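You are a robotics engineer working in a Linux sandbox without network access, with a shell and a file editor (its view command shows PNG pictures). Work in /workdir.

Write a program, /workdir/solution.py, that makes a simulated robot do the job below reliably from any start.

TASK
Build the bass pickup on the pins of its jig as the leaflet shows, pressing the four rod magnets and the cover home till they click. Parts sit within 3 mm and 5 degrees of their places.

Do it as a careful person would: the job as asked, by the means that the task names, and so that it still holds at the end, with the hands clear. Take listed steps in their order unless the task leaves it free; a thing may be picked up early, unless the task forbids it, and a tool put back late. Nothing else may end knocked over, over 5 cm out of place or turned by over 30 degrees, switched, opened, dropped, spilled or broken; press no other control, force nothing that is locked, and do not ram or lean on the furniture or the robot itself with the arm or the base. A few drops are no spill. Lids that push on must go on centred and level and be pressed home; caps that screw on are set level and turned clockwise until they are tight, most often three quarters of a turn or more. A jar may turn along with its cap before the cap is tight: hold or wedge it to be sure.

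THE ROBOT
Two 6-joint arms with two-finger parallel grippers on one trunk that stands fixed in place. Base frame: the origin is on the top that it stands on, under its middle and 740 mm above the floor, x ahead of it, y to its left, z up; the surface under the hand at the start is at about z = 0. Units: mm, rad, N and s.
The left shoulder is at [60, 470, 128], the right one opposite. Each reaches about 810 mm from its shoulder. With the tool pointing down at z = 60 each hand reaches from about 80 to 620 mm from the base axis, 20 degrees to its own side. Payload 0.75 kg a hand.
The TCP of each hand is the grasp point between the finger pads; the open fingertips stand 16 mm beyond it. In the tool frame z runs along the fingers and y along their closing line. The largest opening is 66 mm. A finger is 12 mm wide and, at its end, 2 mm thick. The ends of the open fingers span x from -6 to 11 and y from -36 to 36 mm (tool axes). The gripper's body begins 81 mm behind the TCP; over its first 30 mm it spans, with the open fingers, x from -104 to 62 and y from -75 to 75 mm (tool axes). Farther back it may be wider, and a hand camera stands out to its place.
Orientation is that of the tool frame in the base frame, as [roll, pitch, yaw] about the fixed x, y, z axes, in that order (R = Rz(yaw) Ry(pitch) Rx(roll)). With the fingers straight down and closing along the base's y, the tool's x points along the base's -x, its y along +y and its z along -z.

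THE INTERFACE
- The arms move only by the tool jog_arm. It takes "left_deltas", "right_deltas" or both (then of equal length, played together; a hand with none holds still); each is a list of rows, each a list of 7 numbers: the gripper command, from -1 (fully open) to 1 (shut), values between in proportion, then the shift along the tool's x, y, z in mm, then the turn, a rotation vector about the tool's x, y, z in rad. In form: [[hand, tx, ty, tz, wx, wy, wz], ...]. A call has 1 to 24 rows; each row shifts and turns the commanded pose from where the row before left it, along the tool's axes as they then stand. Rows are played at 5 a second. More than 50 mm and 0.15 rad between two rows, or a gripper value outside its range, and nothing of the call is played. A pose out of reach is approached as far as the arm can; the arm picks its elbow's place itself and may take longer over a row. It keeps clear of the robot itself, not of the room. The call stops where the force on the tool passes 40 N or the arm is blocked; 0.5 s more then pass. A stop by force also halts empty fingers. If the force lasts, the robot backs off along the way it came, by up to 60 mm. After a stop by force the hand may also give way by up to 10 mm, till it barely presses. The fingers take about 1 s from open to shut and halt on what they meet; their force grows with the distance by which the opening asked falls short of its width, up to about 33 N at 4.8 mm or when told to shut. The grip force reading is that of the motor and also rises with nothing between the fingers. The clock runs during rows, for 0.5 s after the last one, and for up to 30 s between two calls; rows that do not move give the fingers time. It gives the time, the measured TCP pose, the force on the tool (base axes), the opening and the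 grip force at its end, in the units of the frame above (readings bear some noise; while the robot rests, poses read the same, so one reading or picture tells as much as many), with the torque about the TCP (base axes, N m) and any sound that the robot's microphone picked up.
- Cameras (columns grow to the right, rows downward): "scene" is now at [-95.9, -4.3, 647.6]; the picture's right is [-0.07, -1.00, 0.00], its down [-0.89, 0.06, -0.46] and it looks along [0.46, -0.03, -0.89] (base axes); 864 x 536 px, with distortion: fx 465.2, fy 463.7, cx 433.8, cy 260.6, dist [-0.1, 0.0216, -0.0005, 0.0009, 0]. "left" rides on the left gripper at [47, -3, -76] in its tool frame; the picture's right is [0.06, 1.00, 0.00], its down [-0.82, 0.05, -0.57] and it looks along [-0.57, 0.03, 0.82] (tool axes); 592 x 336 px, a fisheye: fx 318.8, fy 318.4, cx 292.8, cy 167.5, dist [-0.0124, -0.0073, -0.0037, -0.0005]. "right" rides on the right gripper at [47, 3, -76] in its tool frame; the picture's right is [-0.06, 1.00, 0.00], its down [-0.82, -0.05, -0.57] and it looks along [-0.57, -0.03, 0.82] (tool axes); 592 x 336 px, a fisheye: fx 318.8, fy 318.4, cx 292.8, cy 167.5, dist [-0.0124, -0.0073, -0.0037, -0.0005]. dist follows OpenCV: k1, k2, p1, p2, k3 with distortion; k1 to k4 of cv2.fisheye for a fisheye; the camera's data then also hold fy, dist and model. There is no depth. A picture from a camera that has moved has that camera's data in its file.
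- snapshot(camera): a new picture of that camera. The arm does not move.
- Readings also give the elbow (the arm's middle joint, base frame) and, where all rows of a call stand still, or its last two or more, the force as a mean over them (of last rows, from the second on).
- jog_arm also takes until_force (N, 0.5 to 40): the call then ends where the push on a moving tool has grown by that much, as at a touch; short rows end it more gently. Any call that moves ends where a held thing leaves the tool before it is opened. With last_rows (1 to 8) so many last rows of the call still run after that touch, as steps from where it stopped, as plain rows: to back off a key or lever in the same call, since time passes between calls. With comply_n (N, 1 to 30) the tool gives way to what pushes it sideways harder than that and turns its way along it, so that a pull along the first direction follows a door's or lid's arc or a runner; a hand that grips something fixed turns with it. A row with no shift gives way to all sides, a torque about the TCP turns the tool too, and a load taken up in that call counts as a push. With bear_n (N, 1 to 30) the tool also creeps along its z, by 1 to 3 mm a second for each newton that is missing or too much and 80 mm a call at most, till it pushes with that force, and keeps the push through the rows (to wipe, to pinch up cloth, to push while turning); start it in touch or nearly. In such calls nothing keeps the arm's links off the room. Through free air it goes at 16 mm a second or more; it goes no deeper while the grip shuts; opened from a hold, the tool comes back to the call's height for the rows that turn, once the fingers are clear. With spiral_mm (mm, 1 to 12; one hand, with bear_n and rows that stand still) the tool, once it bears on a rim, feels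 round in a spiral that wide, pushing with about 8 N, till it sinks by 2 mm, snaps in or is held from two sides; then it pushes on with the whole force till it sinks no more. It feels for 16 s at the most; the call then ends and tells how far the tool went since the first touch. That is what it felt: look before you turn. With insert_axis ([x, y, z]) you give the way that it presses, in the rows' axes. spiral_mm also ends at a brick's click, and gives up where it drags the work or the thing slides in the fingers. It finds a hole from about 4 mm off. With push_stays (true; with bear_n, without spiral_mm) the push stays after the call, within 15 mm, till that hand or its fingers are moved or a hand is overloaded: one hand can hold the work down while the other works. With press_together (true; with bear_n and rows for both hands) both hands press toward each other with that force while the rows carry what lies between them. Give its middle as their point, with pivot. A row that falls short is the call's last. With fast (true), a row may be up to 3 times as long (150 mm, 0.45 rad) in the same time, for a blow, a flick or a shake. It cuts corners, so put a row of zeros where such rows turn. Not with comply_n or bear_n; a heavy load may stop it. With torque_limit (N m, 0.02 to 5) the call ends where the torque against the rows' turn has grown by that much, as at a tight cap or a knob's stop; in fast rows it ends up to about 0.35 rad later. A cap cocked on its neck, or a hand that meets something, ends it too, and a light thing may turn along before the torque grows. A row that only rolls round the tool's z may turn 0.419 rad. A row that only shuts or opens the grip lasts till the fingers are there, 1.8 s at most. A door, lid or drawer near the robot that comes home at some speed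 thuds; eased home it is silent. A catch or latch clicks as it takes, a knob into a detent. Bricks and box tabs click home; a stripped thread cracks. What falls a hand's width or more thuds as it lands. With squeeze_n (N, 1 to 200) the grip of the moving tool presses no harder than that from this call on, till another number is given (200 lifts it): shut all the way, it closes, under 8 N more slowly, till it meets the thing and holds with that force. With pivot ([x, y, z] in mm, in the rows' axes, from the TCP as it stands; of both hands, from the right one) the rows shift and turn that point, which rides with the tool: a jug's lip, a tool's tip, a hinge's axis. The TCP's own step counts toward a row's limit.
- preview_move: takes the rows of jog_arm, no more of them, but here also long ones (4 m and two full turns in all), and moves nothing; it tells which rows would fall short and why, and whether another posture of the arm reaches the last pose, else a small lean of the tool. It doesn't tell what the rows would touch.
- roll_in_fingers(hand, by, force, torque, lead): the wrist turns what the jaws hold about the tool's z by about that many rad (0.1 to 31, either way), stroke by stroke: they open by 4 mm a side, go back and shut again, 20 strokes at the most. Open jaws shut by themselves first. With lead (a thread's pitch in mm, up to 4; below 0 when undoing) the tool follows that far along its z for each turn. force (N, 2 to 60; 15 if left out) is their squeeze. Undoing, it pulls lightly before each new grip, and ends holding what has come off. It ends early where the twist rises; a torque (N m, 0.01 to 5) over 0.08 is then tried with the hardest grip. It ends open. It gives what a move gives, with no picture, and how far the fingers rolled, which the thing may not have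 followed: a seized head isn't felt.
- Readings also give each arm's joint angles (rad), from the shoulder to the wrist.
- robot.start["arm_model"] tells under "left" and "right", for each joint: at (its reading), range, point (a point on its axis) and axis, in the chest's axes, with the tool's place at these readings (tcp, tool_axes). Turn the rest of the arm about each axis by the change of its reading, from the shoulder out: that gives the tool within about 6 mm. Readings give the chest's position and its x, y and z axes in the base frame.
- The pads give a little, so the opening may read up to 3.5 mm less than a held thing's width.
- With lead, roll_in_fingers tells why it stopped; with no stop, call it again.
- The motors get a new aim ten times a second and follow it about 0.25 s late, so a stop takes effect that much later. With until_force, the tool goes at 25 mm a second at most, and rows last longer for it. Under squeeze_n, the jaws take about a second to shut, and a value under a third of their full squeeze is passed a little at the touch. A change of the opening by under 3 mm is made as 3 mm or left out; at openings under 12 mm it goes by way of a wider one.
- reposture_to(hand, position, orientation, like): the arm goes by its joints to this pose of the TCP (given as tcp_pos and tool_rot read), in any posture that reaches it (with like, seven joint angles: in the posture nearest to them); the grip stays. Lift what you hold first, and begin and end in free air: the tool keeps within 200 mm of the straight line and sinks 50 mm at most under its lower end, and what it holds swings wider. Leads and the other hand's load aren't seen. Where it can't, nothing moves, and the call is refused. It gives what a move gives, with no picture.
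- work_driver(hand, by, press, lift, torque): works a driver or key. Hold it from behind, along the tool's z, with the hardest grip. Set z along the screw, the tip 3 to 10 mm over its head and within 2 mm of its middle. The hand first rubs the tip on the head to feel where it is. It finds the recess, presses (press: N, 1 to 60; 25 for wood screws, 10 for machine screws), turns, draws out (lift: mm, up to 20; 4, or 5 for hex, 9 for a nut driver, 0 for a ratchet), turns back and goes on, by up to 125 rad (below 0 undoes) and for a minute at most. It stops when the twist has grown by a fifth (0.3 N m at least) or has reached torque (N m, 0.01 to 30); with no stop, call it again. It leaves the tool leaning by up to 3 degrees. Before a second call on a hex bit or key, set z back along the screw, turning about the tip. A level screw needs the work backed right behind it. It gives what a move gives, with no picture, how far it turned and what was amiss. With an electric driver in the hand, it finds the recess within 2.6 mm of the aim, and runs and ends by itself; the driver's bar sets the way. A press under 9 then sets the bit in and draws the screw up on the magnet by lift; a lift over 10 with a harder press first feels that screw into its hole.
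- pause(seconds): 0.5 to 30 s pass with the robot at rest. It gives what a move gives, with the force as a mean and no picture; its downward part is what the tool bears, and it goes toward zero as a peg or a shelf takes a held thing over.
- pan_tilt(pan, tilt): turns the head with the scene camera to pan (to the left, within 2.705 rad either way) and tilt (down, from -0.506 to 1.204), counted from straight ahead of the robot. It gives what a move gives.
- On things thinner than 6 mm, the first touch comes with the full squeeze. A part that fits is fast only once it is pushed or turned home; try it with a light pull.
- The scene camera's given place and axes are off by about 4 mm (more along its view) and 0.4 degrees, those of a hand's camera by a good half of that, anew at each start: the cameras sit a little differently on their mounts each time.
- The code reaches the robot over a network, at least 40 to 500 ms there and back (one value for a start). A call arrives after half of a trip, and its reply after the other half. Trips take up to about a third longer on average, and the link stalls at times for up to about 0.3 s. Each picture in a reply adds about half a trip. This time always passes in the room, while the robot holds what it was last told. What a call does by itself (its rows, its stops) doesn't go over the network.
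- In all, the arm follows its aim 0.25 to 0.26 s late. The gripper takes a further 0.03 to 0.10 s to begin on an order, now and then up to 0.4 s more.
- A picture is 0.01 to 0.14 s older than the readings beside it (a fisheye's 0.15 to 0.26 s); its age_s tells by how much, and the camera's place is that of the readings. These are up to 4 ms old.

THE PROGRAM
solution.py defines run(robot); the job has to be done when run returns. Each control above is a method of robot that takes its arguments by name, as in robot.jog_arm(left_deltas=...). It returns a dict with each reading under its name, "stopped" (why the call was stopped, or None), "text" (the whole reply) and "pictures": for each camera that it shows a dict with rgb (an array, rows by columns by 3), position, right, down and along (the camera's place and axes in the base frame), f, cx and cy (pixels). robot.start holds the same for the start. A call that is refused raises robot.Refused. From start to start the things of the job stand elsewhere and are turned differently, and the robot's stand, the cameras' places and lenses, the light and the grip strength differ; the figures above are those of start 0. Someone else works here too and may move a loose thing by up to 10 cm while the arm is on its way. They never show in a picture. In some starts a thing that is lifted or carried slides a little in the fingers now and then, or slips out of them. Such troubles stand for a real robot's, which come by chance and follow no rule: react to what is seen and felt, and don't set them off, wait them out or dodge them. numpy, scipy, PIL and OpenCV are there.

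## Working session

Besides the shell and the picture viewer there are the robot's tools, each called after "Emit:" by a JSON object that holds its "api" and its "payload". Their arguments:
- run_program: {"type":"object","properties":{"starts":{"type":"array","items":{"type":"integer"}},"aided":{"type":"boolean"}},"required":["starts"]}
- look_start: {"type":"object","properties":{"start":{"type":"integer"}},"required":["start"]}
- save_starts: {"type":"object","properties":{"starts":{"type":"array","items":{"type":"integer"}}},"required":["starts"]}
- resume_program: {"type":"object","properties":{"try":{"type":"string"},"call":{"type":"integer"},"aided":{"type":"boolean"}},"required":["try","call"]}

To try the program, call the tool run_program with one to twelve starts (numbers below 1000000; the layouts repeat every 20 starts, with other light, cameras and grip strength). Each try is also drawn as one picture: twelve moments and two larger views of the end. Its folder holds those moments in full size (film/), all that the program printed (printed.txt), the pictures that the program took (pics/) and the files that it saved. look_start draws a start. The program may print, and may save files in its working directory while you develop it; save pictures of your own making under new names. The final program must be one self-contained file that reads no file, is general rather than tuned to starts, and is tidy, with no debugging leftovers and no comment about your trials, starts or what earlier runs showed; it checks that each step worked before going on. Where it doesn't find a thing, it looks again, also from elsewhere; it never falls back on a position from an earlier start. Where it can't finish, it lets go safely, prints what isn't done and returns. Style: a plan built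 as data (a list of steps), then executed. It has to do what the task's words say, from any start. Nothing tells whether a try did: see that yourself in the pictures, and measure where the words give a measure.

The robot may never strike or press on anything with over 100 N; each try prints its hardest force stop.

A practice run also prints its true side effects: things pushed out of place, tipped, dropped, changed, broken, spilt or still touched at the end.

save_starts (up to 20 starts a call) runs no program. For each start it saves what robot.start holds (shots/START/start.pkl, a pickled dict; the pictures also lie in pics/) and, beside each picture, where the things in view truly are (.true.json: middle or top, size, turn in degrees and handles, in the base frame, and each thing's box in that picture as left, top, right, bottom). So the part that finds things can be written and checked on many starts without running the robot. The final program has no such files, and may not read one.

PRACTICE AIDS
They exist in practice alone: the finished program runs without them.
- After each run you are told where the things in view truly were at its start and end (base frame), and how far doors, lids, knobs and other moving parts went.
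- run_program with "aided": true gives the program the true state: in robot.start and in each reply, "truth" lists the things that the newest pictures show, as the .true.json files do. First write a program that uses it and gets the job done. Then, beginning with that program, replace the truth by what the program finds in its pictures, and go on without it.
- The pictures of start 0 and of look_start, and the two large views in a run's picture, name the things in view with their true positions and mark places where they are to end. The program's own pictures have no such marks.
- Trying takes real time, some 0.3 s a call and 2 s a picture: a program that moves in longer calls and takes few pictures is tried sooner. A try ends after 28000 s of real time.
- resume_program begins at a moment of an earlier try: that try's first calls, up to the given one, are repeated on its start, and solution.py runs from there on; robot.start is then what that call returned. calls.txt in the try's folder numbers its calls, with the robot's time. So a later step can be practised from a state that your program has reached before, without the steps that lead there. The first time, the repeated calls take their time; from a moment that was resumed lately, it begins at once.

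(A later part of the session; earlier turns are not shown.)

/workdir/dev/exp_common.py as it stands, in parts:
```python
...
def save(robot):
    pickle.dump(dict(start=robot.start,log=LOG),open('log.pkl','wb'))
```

Emit:
{"api": "run_program", "payload": {"starts": [318,319,320,321,322,323,324,325,326,327], "aided": false}}

```text
start 318: the program ran to its end; ended at 761 s after 486 calls; force stops 0; side effects: none; picture: runs/057_start318/film.png
truly, at the start (base frame, mm): long bobbin plate middle [231.0, 178.0, 17.0], turned -77.0 degrees; copper coil middle [392.0, -301.0, 6.0], turned 19.0 degrees; short bobbin plate middle [309.0, 195.0, 17.0], turned -77.0 degrees; rod magnet middle [167.0, -288.0, 5.0], turned 17.0 degrees; rod magnet middle [379.0, -204.0, 5.0], turned 147.0 degrees; rod magnet middle [442.0, -249.0, 5.0], turned -87.0 degrees; rod magnet middle [210.0, -76.0, 5.0], turned 118.0 degrees; oval pickup cover middle [254.0, -360.0, 8.0], turned -4.0 degrees; ribbed parts board middle [270.0, 186.0, 8.0], turned -77.0 degrees; magnet rack middle [250.0, -240.0, 7.0], turned -90.0 degrees; leaflet middle [592.0, -9.0, 133.0], turned -89.0 degrees
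truly, at the end (base frame, mm): long bobbin plate middle [320.0, -20.0, 31.0], turned 90.0 degrees; short bobbin plate middle [320.0, -20.0, 44.0], turned 90.0 degrees; rod magnet middle [320.0, -48.0, 40.0], turned -60.0 degrees; rod magnet middle [320.0, -29.0, 40.0], turned -90.0 degrees; rod magnet middle [320.0, -10.0, 40.0], turned -93.0 degrees; rod magnet middle [320.0, 9.0, 40.0], turned 13.0 degrees; oval pickup cover middle [320.0, -20.0, 40.0], turned 90.0 degrees; magnet rack middle [250.0, -240.0, 7.0], turned -90.0 degrees; ribbed parts board middle [270.0, 186.0, 8.0], turned -77.0 degrees
done: long plate onto the pins
done: magnet 1 pressed into the long plate
done: magnet 2 pressed into the long plate
done: magnet 3 pressed into the long plate
done: magnet 4 pressed into the long plate
done: coil round the magnets
done: short plate onto the magnets
done: cover pressed on

start 319: the program ran to its end; ended at 888 s after 531 calls; force stops 0; side effects: none; picture: runs/057_start319/film.png
truly, at the start (base frame, mm): long bobbin plate middle [155.0, 150.0, 17.0], turned -113.0 degrees; copper coil middle [201.0, -137.0, 6.0], turned 30.0 degrees; short bobbin plate middle [229.0, 119.0, 17.0], turned -113.0 degrees; rod magnet middle [329.0, -257.0, 5.0], turned 50.0 degrees; rod magnet middle [188.0, -326.0, 5.0], turned -76.0 degrees; rod magnet middle [454.0, -224.0, 5.0], turned 148.0 degrees; rod magnet middle [399.0, -255.0, 5.0], turned -41.0 degrees; oval pickup cover middle [399.0, -151.0, 8.0], turned -103.0 degrees; magnet rack middle [250.0, -290.0, 7.0], turned -90.0 degrees; ribbed parts board middle [192.0, 134.0, 8.0], turned -113.0 degrees; leaflet middle [604.0, -115.0, 133.0], turned -94.0 degrees
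truly, at the end (base frame, mm): long bobbin plate middle [320.0, -70.0, 31.0], turned -90.0 degrees; copper coil middle [320.0, -70.0, 38.0], turned 90.0 degrees; short bobbin plate middle [321.0, -70.0, 44.0], turned -90.0 degrees; rod magnet middle [320.0, -41.0, 40.0], turned -100.0 degrees; rod magnet middle [320.0, -79.0, 40.0], turned -62.0 degrees; rod magnet middle [320.0, -60.0, 40.0], turned -60.0 degrees; rod magnet middle [320.0, -98.0, 40.0], turned -138.0 degrees; oval pickup cover middle [320.0, -70.0, 40.0], turned -90.0 degrees; magnet rack middle [250.0, -290.0, 7.0], turned -90.0 degrees; ribbed parts board middle [192.0, 134.0, 8.0], turned -113.0 degrees
done: long plate onto the pins
done: magnet 1 pressed into the long plate
magnet 2 pressed into the long plate: the hand has less room at the magnet than it seemed
done: magnet 2 pressed into the long plate
done: magnet 3 pressed into the long plate
done: magnet 4 pressed into the long plate
done: coil round the magnets
done: short plate onto the magnets
done: cover pressed on

start 320: the program ran to its end; ended at 726 s after 483 calls; force stops 0; side effects: none; picture: runs/057_start320/film.png
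truly, at the start (base frame, mm): long bobbin plate middle [326.0, 187.0, 17.0], turned -94.0 degrees; copper coil middle [407.0, 69.0, 6.0], turned -7.0 degrees; short bobbin plate middle [406.0, 181.0, 17.0], turned -94.0 degrees; rod magnet middle [297.0, 49.0, 5.0], turned 12.0 degrees; rod magnet middle [460.0, -171.0, 5.0], turned -114.0 degrees; rod magnet middle [459.0, -259.0, 5.0], turned -48.0 degrees; rod magnet middle [516.0, -124.0, 5.0], turned -24.0 degrees; oval pickup cover middle [184.0, 5.0, 8.0], turned -115.0 degrees; ribbed parts board middle [366.0, 184.0, 8.0], turned -94.0 degrees; magnet rack middle [430.0, -279.0, 7.0], turned -51.0 degrees; leaflet middle [657.0, -37.0, 133.0], turned -95.0 degrees
truly, at the end (base frame, mm): long bobbin plate middle [370.0, -70.0, 31.0], turned 90.0 degrees; short bobbin plate middle [370.0, -69.0, 44.0], turned 90.0 degrees; rod magnet middle [370.0, -41.0, 40.0], turned -91.0 degrees; rod magnet middle [370.0, -79.0, 40.0], turned -59.0 degrees; rod magnet middle [370.0, -98.0, 40.0], turned -28.0 degrees; rod magnet middle [370.0, -60.0, 40.0], turned -87.0 degrees; oval pickup cover middle [370.0, -70.0, 40.0], turned -90.0 degrees; magnet rack middle [430.0, -279.0, 7.0], turned -51.0 degrees; ribbed parts board middle [366.0, 184.0, 8.0], turned -94.0 degrees; short tone bar middle [250.0, 810.0, 7.0], turned 0.0 degrees
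done: long plate onto the pins
done: magnet 1 pressed into the long plate
done: magnet 2 pressed into the long plate
done: magnet 3 pressed into the long plate
done: magnet 4 pressed into the long plate
done: coil round the magnets
done: short plate onto the magnets
done: cover pressed on

start 321: the program ran to its end; ended at 977 s after 552 calls; force stops 0; side effects: none; picture: runs/057_start321/film.png
truly, at the start (base frame, mm): long bobbin plate middle [273.0, 143.0, 17.0], turned -57.0 degrees; copper coil middle [546.0, -268.0, 6.0], turned -32.0 degrees; short bobbin plate middle [340.0, 187.0, 17.0], turned -57.0 degrees; rod magnet middle [357.0, 25.0, 5.0], turned -97.0 degrees; rod magnet middle [283.0, -261.0, 5.0], turned 67.0 degrees; rod magnet middle [206.0, 17.0, 5.0], turned 113.0 degrees; rod magnet middle [399.0, -90.0, 5.0], turned 164.0 degrees; oval pickup cover middle [98.0, -78.0, 8.0], turned 55.0 degrees; ribbed parts board middle [307.0, 165.0, 8.0], turned -57.0 degrees; leaflet middle [539.0, 32.0, 133.0], turned -86.0 degrees; magnet rack middle [200.0, -290.0, 7.0], turned -90.0 degrees
truly, at the end (base frame, mm): long bobbin plate middle [270.0, -70.0, 31.0], turned 90.0 degrees; short bobbin plate middle [271.0, -70.0, 44.0], turned 90.0 degrees; rod magnet middle [270.0, -80.0, 40.0], turned -77.0 degrees; rod magnet middle [270.0, -42.0, 40.0], turned -76.0 degrees; rod magnet middle [270.0, -99.0, 40.0], turned -74.0 degrees; rod magnet middle [270.0, -61.0, 40.0], turned -15.0 degrees; oval pickup cover middle [270.0, -70.0, 40.0], turned 90.0 degrees; magnet rack middle [200.0, -290.0, 7.0], turned -90.0 degrees; ribbed parts board middle [307.0, 165.0, 8.0], turned -57.0 degrees
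done: long plate onto the pins
done: magnet 1 pressed into the long plate
done: magnet 2 pressed into the long plate
done: magnet 3 pressed into the long plate
done: magnet 4 pressed into the long plate
done: coil round the magnets
done: short plate onto the magnets
done: cover pressed on

start 322: the program ran to its end; ended at 653 s after 488 calls; force stops 0; side effects: none; picture: runs/057_start322/film.png
truly, at the start (base frame, mm): long bobbin plate middle [306.0, 349.0, 17.0], turned -116.0 degrees; copper coil middle [464.0, 75.0, 6.0], turned -161.0 degrees; short bobbin plate middle [378.0, 314.0, 17.0], turned -116.0 degrees; rod magnet middle [173.0, 76.0, 5.0], turned 43.0 degrees; rod magnet middle [197.0, -41.0, 5.0], turned 16.0 degrees; rod magnet middle [209.0, 74.0, 5.0], turned -26.0 degrees; rod magnet middle [283.0, 64.0, 5.0], turned 39.0 degrees; oval pickup cover middle [406.0, -77.0, 8.0], turned 40.0 degrees; magnet rack middle [300.0, -140.0, 7.0], turned -90.0 degrees; ribbed parts board middle [342.0, 332.0, 8.0], turned -116.0 degrees; leaflet middle [644.0, 51.0, 133.0], turned -86.0 degrees
truly, at the end (base frame, mm): long bobbin plate middle [370.0, 80.0, 31.0], turned -90.0 degrees; short bobbin plate middle [370.0, 80.0, 44.0], turned 90.0 degrees; rod magnet middle [370.0, 108.0, 40.0], turned -105.0 degrees; rod magnet middle [370.0, 89.0, 40.0], turned -105.0 degrees; rod magnet middle [370.0, 70.0, 40.0], turned -134.0 degrees; rod magnet middle [370.0, 51.0, 40.0], turned -119.0 degrees; oval pickup cover middle [370.0, 80.0, 40.0], turned 90.0 degrees; ribbed parts board middle [342.0, 332.0, 8.0], turned -116.0 degrees; magnet rack middle [300.0, -140.0, 7.0], turned -90.0 degrees
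done: long plate onto the pins
done: magnet 1 pressed into the long plate
done: magnet 2 pressed into the long plate
done: magnet 3 pressed into the long plate
magnet 4 pressed into the long plate: the magnet is not where it was
done: magnet 4 pressed into the long plate
done: coil round the magnets
done: short plate onto the magnets
done: cover pressed on

start 323: the program ran to its end; ended at 714 s after 498 calls; force stops 0; side effects: none; picture: runs/057_start323/film.png
truly, at the start (base frame, mm): long bobbin plate middle [195.0, 182.0, 17.0], turned -59.0 degrees; copper coil middle [320.0, -325.0, 6.0], turned 59.0 degrees; short bobbin plate middle [263.0, 223.0, 17.0], turned -59.0 degrees; rod magnet middle [183.0, 49.0, 5.0], turned 47.0 degrees; rod magnet middle [327.0, -178.0, 5.0], turned 63.0 degrees; rod magnet middle [215.0, -422.0, 5.0], turned 156.0 degrees; rod magnet middle [47.0, -220.0, 5.0], turned -6.0 degrees; oval pickup cover middle [131.0, -163.0, 8.0], turned -10.0 degrees; leaflet middle [492.0, 15.0, 133.0], turned -94.0 degrees; ribbed parts board middle [229.0, 203.0, 8.0], turned -59.0 degrees; magnet rack middle [200.0, -290.0, 7.0], turned -90.0 degrees
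truly, at the end (base frame, mm): long bobbin plate middle [270.0, -70.0, 31.0], turned 90.0 degrees; short bobbin plate middle [270.0, -70.0, 44.0], turned 90.0 degrees; rod magnet middle [270.0, -79.0, 40.0], turned -76.0 degrees; rod magnet middle [270.0, -60.0, 40.0], turned -90.0 degrees; rod magnet middle [270.0, -41.0, 40.0], turned -75.0 degrees; rod magnet middle [270.0, -98.0, 40.0], turned -119.0 degrees; oval pickup cover middle [270.0, -70.0, 40.0], turned 90.0 degrees; magnet rack middle [200.0, -290.0, 7.0], turned -90.0 degrees; ribbed parts board middle [229.0, 203.0, 8.0], turned -59.0 degrees
done: long plate onto the pins
done: magnet 1 pressed into the long plate
magnet 2 pressed into the long plate: the magnet is not where it was
done: magnet 2 pressed into the long plate
done: magnet 3 pressed into the long plate
done: magnet 4 pressed into the long plate
done: coil round the magnets
done: short plate onto the magnets
done: cover pressed on

start 324: the program ran to its end; ended at 850 s after 588 calls; force stops 0; side effects: none; picture: runs/057_start324/film.png
truly, at the start (base frame, mm): long bobbin plate middle [286.0, 248.0, 17.0], turned -62.0 degrees; copper coil middle [343.0, -136.0, 6.0], turned 15.0 degrees; short bobbin plate middle [357.0, 285.0, 17.0], turned -62.0 degrees; rod magnet middle [274.0, -308.0, 5.0], turned 43.0 degrees; rod magnet middle [164.0, -46.0, 5.0], turned 147.0 degrees; rod magnet middle [451.0, 99.0, 5.0], turned 33.0 degrees; rod magnet middle [440.0, -72.0, 5.0], turned -55.0 degrees; oval pickup cover middle [406.0, 71.0, 8.0], turned -90.0 degrees; ribbed parts board middle [322.0, 266.0, 8.0], turned -62.0 degrees; magnet rack middle [250.0, -190.0, 7.0], turned -90.0 degrees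; leaflet middle [593.0, 9.0, 133.0], turned -86.0 degrees
truly, at the end (base frame, mm): long bobbin plate middle [320.0, 30.0, 31.0], turned -90.0 degrees; short bobbin plate middle [320.0, 29.0, 44.0], turned -90.0 degrees; rod magnet middle [320.0, 58.0, 40.0], turned -90.0 degrees; rod magnet middle [320.0, 20.0, 40.0], turned -89.0 degrees; rod magnet middle [320.0, 1.0, 40.0], turned -89.0 degrees; rod magnet middle [320.0, 39.0, 40.0], turned -28.0 degrees; oval pickup cover middle [320.0, 30.0, 40.0], turned 90.0 degrees; ribbed parts board middle [322.0, 266.0, 8.0], turned -62.0 degrees; magnet rack middle [250.0, -190.0, 7.0], turned -90.0 degrees
done: long plate onto the pins
done: magnet 1 pressed into the long plate
done: magnet 2 pressed into the long plate
done: magnet 3 pressed into the long plate
magnet 4 pressed into the long plate: the magnet is not where it was
done: magnet 4 pressed into the long plate
done: coil round the magnets
done: short plate onto the magnets
done: cover pressed on

start 325: the program ran to its end; ended at 896 s after 563 calls; force stops 0; side effects: none; picture: runs/057_start325/film.png
truly, at the start (base frame, mm): long bobbin plate middle [149.0, 248.0, 17.0], turned -109.0 degrees; copper coil middle [246.0, -130.0, 6.0], turned -86.0 degrees; short bobbin plate middle [224.0, 221.0, 17.0], turned -109.0 degrees; rod magnet middle [121.0, 44.0, 5.0], turned -122.0 degrees; rod magnet middle [291.0, -31.0, 5.0], turned -177.0 degrees; rod magnet middle [454.0, -242.0, 5.0], turned 112.0 degrees; rod magnet middle [155.0, -79.0, 5.0], turned 73.0 degrees; oval pickup cover middle [345.0, -268.0, 8.0], turned 86.0 degrees; leaflet middle [462.0, 128.0, 133.0], turned -77.0 degrees; magnet rack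 middle [150.0, -190.0, 7.0], turned -90.0 degrees; ribbed parts board middle [186.0, 234.0, 8.0], turned -109.0 degrees
truly, at the end (base frame, mm): long bobbin plate middle [220.0, 30.0, 31.0], turned 90.0 degrees; short bobbin plate middle [220.0, 29.0, 44.0], turned -91.0 degrees; rod magnet middle [220.0, 39.0, 40.0], turned -44.0 degrees; rod magnet middle [220.0, 20.0, 40.0], turned -43.0 degrees; rod magnet middle [220.0, 1.0, 40.0], turned -78.0 degrees; rod magnet middle [220.0, 58.0, 40.0], turned -103.0 degrees; oval pickup cover middle [220.0, 30.0, 40.0], turned 89.0 degrees; ribbed parts board middle [187.0, 234.0, 8.0], turned -109.0 degrees; magnet rack middle [150.0, -190.0, 7.0], turned -90.0 degrees; leaflet middle [462.0, 128.0, 133.0], turned -77.0 degrees
done: long plate onto the pins
done: magnet 1 pressed into the long plate
done: magnet 2 pressed into the long plate
done: magnet 3 pressed into the long plate
done: magnet 4 pressed into the long plate
done: coil round the magnets
done: short plate onto the magnets
done: cover pressed on

start 326: the program ran to its end; ended at 620 s after 456 calls; force stops 0; side effects: none; picture: runs/057_start326/film.png
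truly, at the start (base frame, mm): long bobbin plate middle [120.0, 211.0, 17.0], turned -109.0 degrees; copper coil middle [284.0, -224.0, 6.0], turned 166.0 degrees; short bobbin plate middle [196.0, 185.0, 17.0], turned -109.0 degrees; rod magnet middle [136.0, -109.0, 5.0], turned 83.0 degrees; rod magnet middle [311.0, -301.0, 5.0], turned 77.0 degrees; rod magnet middle [310.0, -395.0, 5.0], turned -12.0 degrees; rod magnet middle [205.0, -343.0, 5.0], turned -128.0 degrees; oval pickup cover middle [312.0, -130.0, 8.0], turned 123.0 degrees; leaflet middle [463.0, 50.0, 133.0], turned -90.0 degrees; ribbed parts board middle [158.0, 198.0, 8.0], turned -109.0 degrees; magnet rack middle [150.0, -240.0, 7.0], turned -90.0 degrees
truly, at the end (base frame, mm): long bobbin plate middle [220.0, -20.0, 31.0], turned -90.0 degrees; copper coil middle [220.0, -21.0, 38.0], turned -89.0 degrees; short bobbin plate middle [220.0, -20.0, 44.0], turned -89.0 degrees; rod magnet middle [220.0, -10.0, 40.0], turned -79.0 degrees; rod magnet middle [220.0, -29.0, 40.0], turned -76.0 degrees; rod magnet middle [220.0, 9.0, 40.0], turned -46.0 degrees; rod magnet middle [220.0, -48.0, 40.0], turned -19.0 degrees; oval pickup cover middle [220.0, -20.0, 40.0], turned 90.0 degrees; magnet rack middle [150.0, -240.0, 7.0], turned -90.0 degrees; ribbed parts board middle [151.0, 200.0, 8.0], turned -108.0 degrees
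done: long plate onto the pins
done: magnet 1 pressed into the long plate
done: magnet 2 pressed into the long plate
done: magnet 3 pressed into the long plate
done: magnet 4 pressed into the long plate
done: coil round the magnets
done: short plate onto the magnets
done: cover pressed on

start 327: the program ran to its end; ended at 675 s after 509 calls; force stops 0; side effects: none; picture: runs/057_start327/film.png
truly, at the start (base frame, mm): long bobbin plate middle [249.0, 256.0, 17.0], turned -112.0 degrees; copper coil middle [103.0, 12.0, 6.0], turned 9.0 degrees; short bobbin plate middle [323.0, 226.0, 17.0], turned -112.0 degrees; rod magnet middle [357.0, -100.0, 5.0], turned -18.0 degrees; rod magnet middle [447.0, -261.0, 5.0], turned -115.0 degrees; rod magnet middle [293.0, -132.0, 5.0], turned -65.0 degrees; rod magnet middle [179.0, 41.0, 5.0], turned 173.0 degrees; oval pickup cover middle [310.0, -217.0, 8.0], turned -98.0 degrees; ribbed parts board middle [286.0, 241.0, 8.0], turned -112.0 degrees; leaflet middle [536.0, 55.0, 133.0], turned -90.0 degrees; magnet rack middle [200.0, -190.0, 7.0], turned -90.0 degrees
truly, at the end (base frame, mm): long bobbin plate middle [270.0, 30.0, 31.0], turned -90.0 degrees; short bobbin plate middle [270.0, 29.0, 44.0], turned -90.0 degrees; rod magnet middle [270.0, 20.0, 40.0], turned -74.0 degrees; rod magnet middle [270.0, 58.0, 40.0], turned -65.0 degrees; rod magnet middle [270.0, 39.0, 40.0], turned -76.0 degrees; rod magnet middle [270.0, 1.0, 40.0], turned -101.0 degrees; oval pickup cover middle [270.0, 30.0, 40.0], turned -89.0 degrees; ribbed parts board middle [286.0, 241.0, 8.0], turned -112.0 degrees; magnet rack middle [200.0, -190.0, 7.0], turned -90.0 degrees
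done: long plate onto the pins
done: magnet 1 pressed into the long plate
done: magnet 2 pressed into the long plate
done: magnet 3 pressed into the long plate
done: magnet 4 pressed into the long plate
done: coil round the magnets
done: short plate onto the magnets
done: cover pressed on
```

```bash
cd /workdir; ls runs/057_start326/film; python3 - <<'E'
from PIL import Image, ImageDraw
ims=[]
for s in range(318,328):
    im=Image.open(f'runs/057_start{s}/film.png').convert('RGB').crop((0,600,640,1000))
    ImageDraw.Draw(im).text((5,5),str(s),fill=(255,0,0))
    ims.append(im)
W=Image.new('RGB',(640*3,400*4))
for i,im in enumerate(ims): W.paste(im,((i%3)*640,(i//3)*400))
W.save('/tmp/ends057.png')
E
md5sum solution.py runs/057_start326/solution.py
```

```text
00_0s.png
01_32s.png
02_63s.png
03_98s.png
04_143s.png
05_193s.png
06_238s.png
07_320s.png
08_423s.png
09_527s.png
10_556s.png
11_620s.png
a5c5fab374701ee25b51b981d6878fe2  solution.py
a5c5fab374701ee25b51b981d6878fe2  runs/057_start326/solution.py
```

View /tmp/ends057.png

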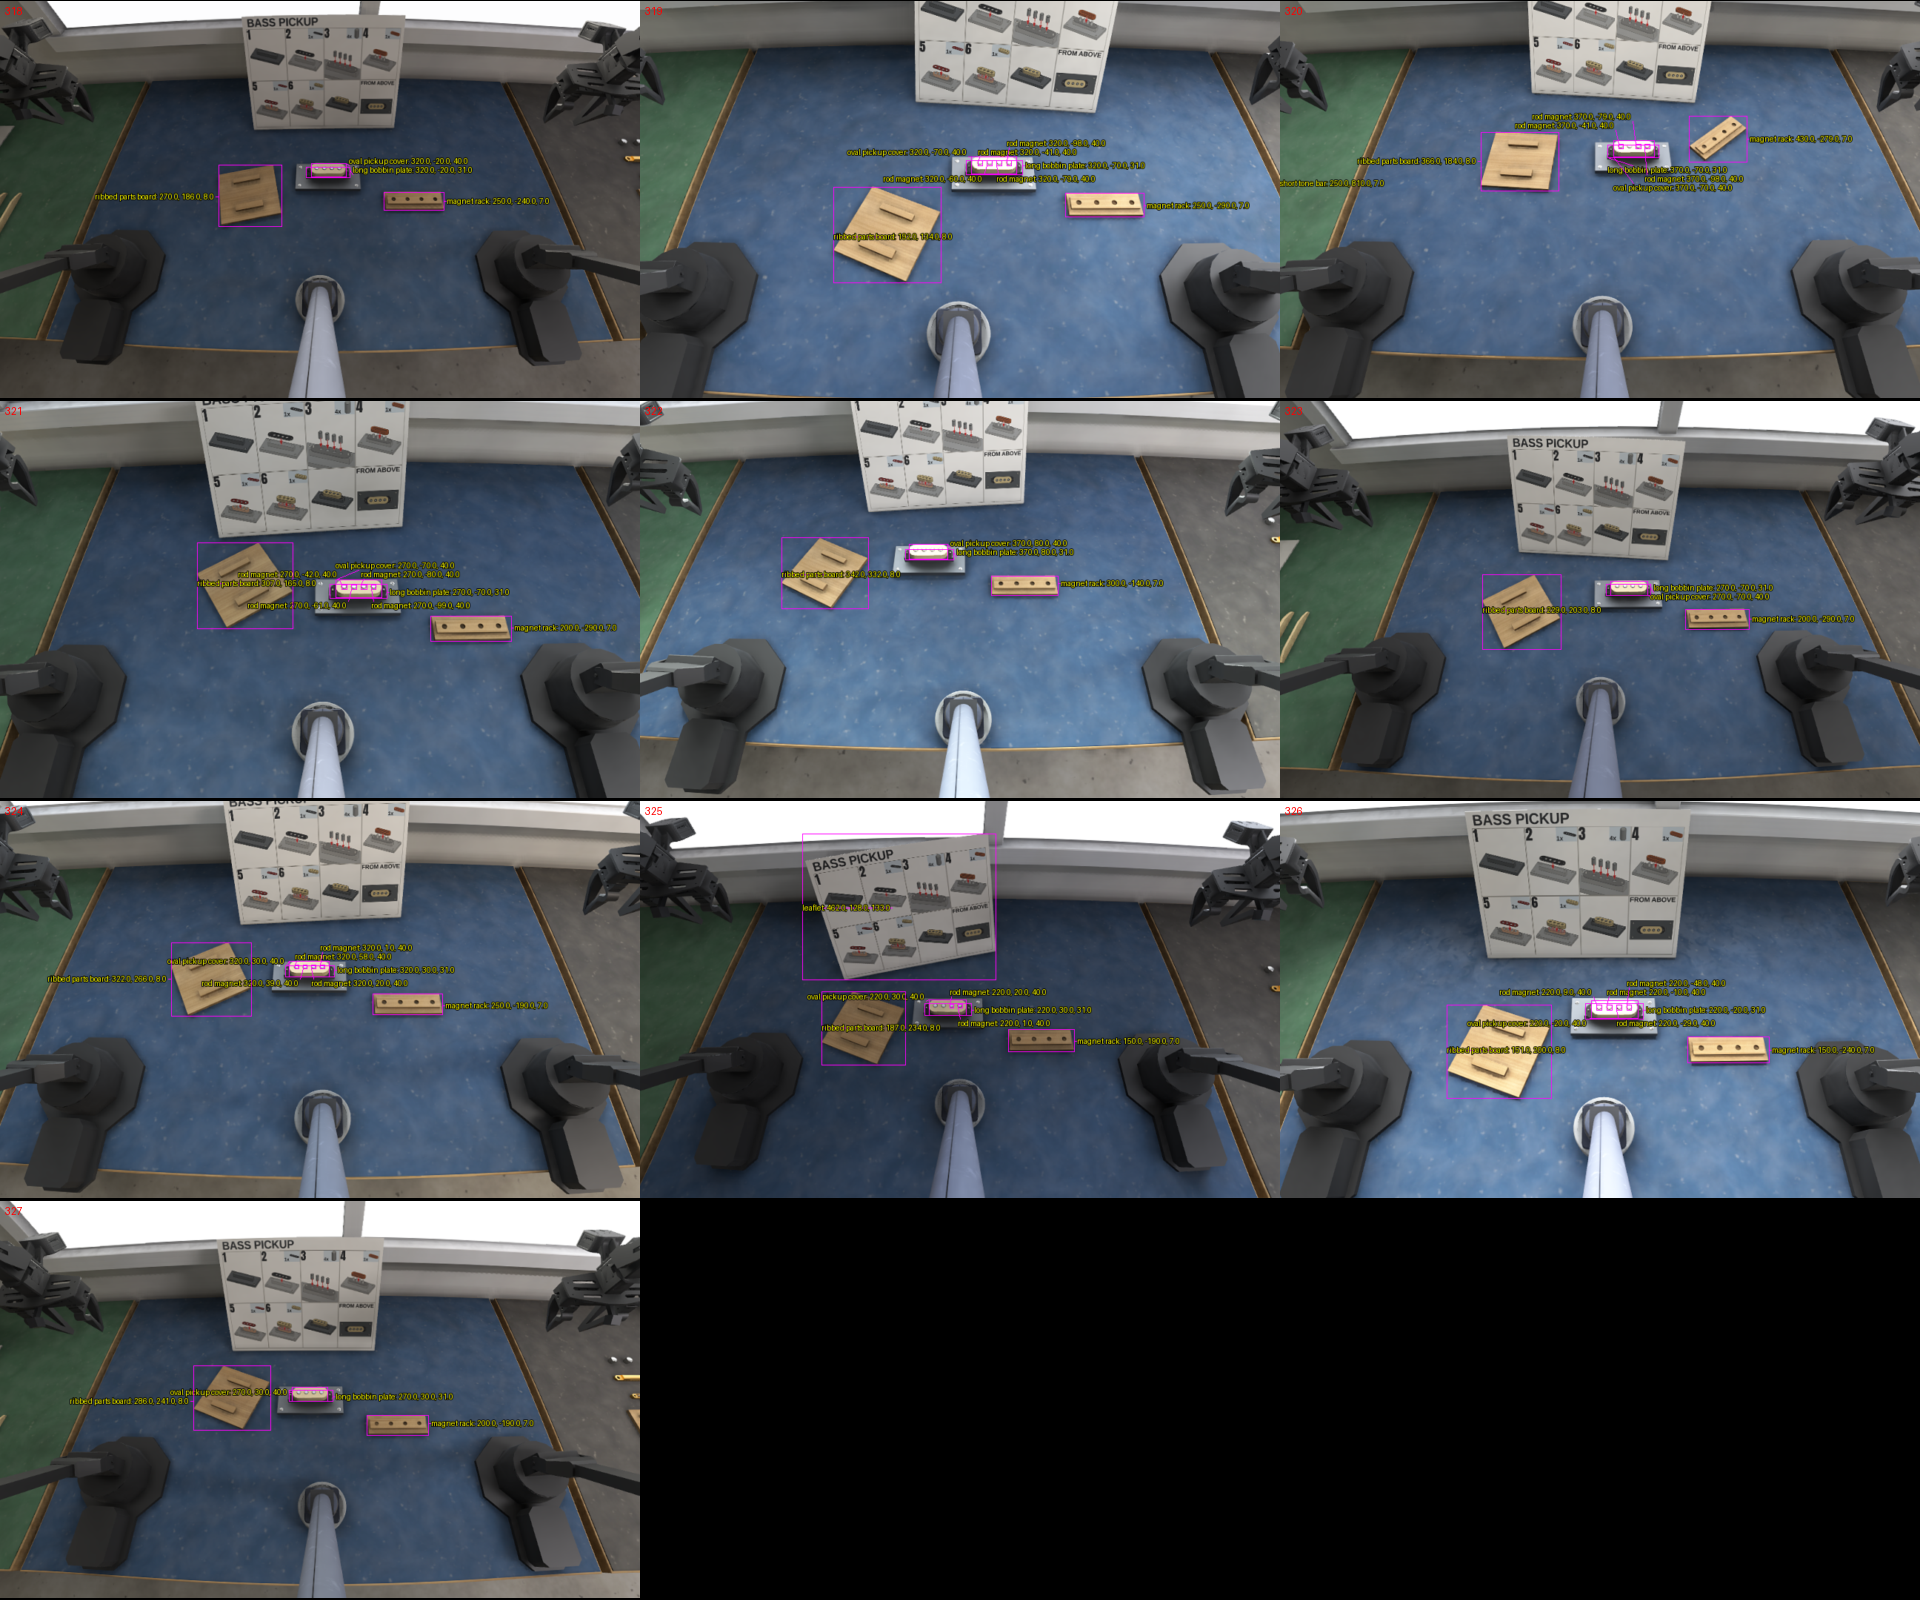

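View /workdir/runs/057_start326/film.png

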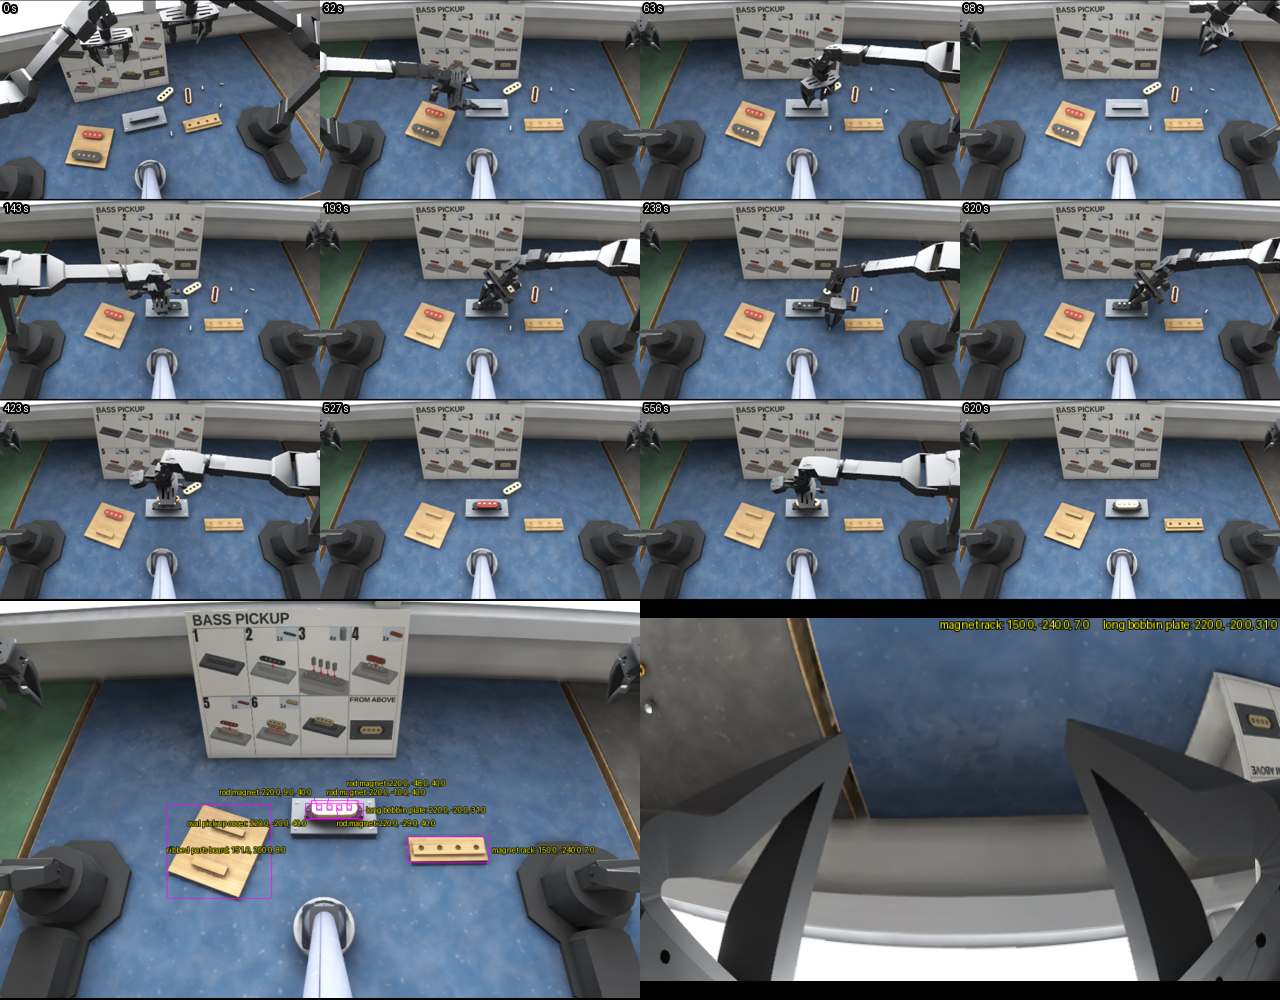

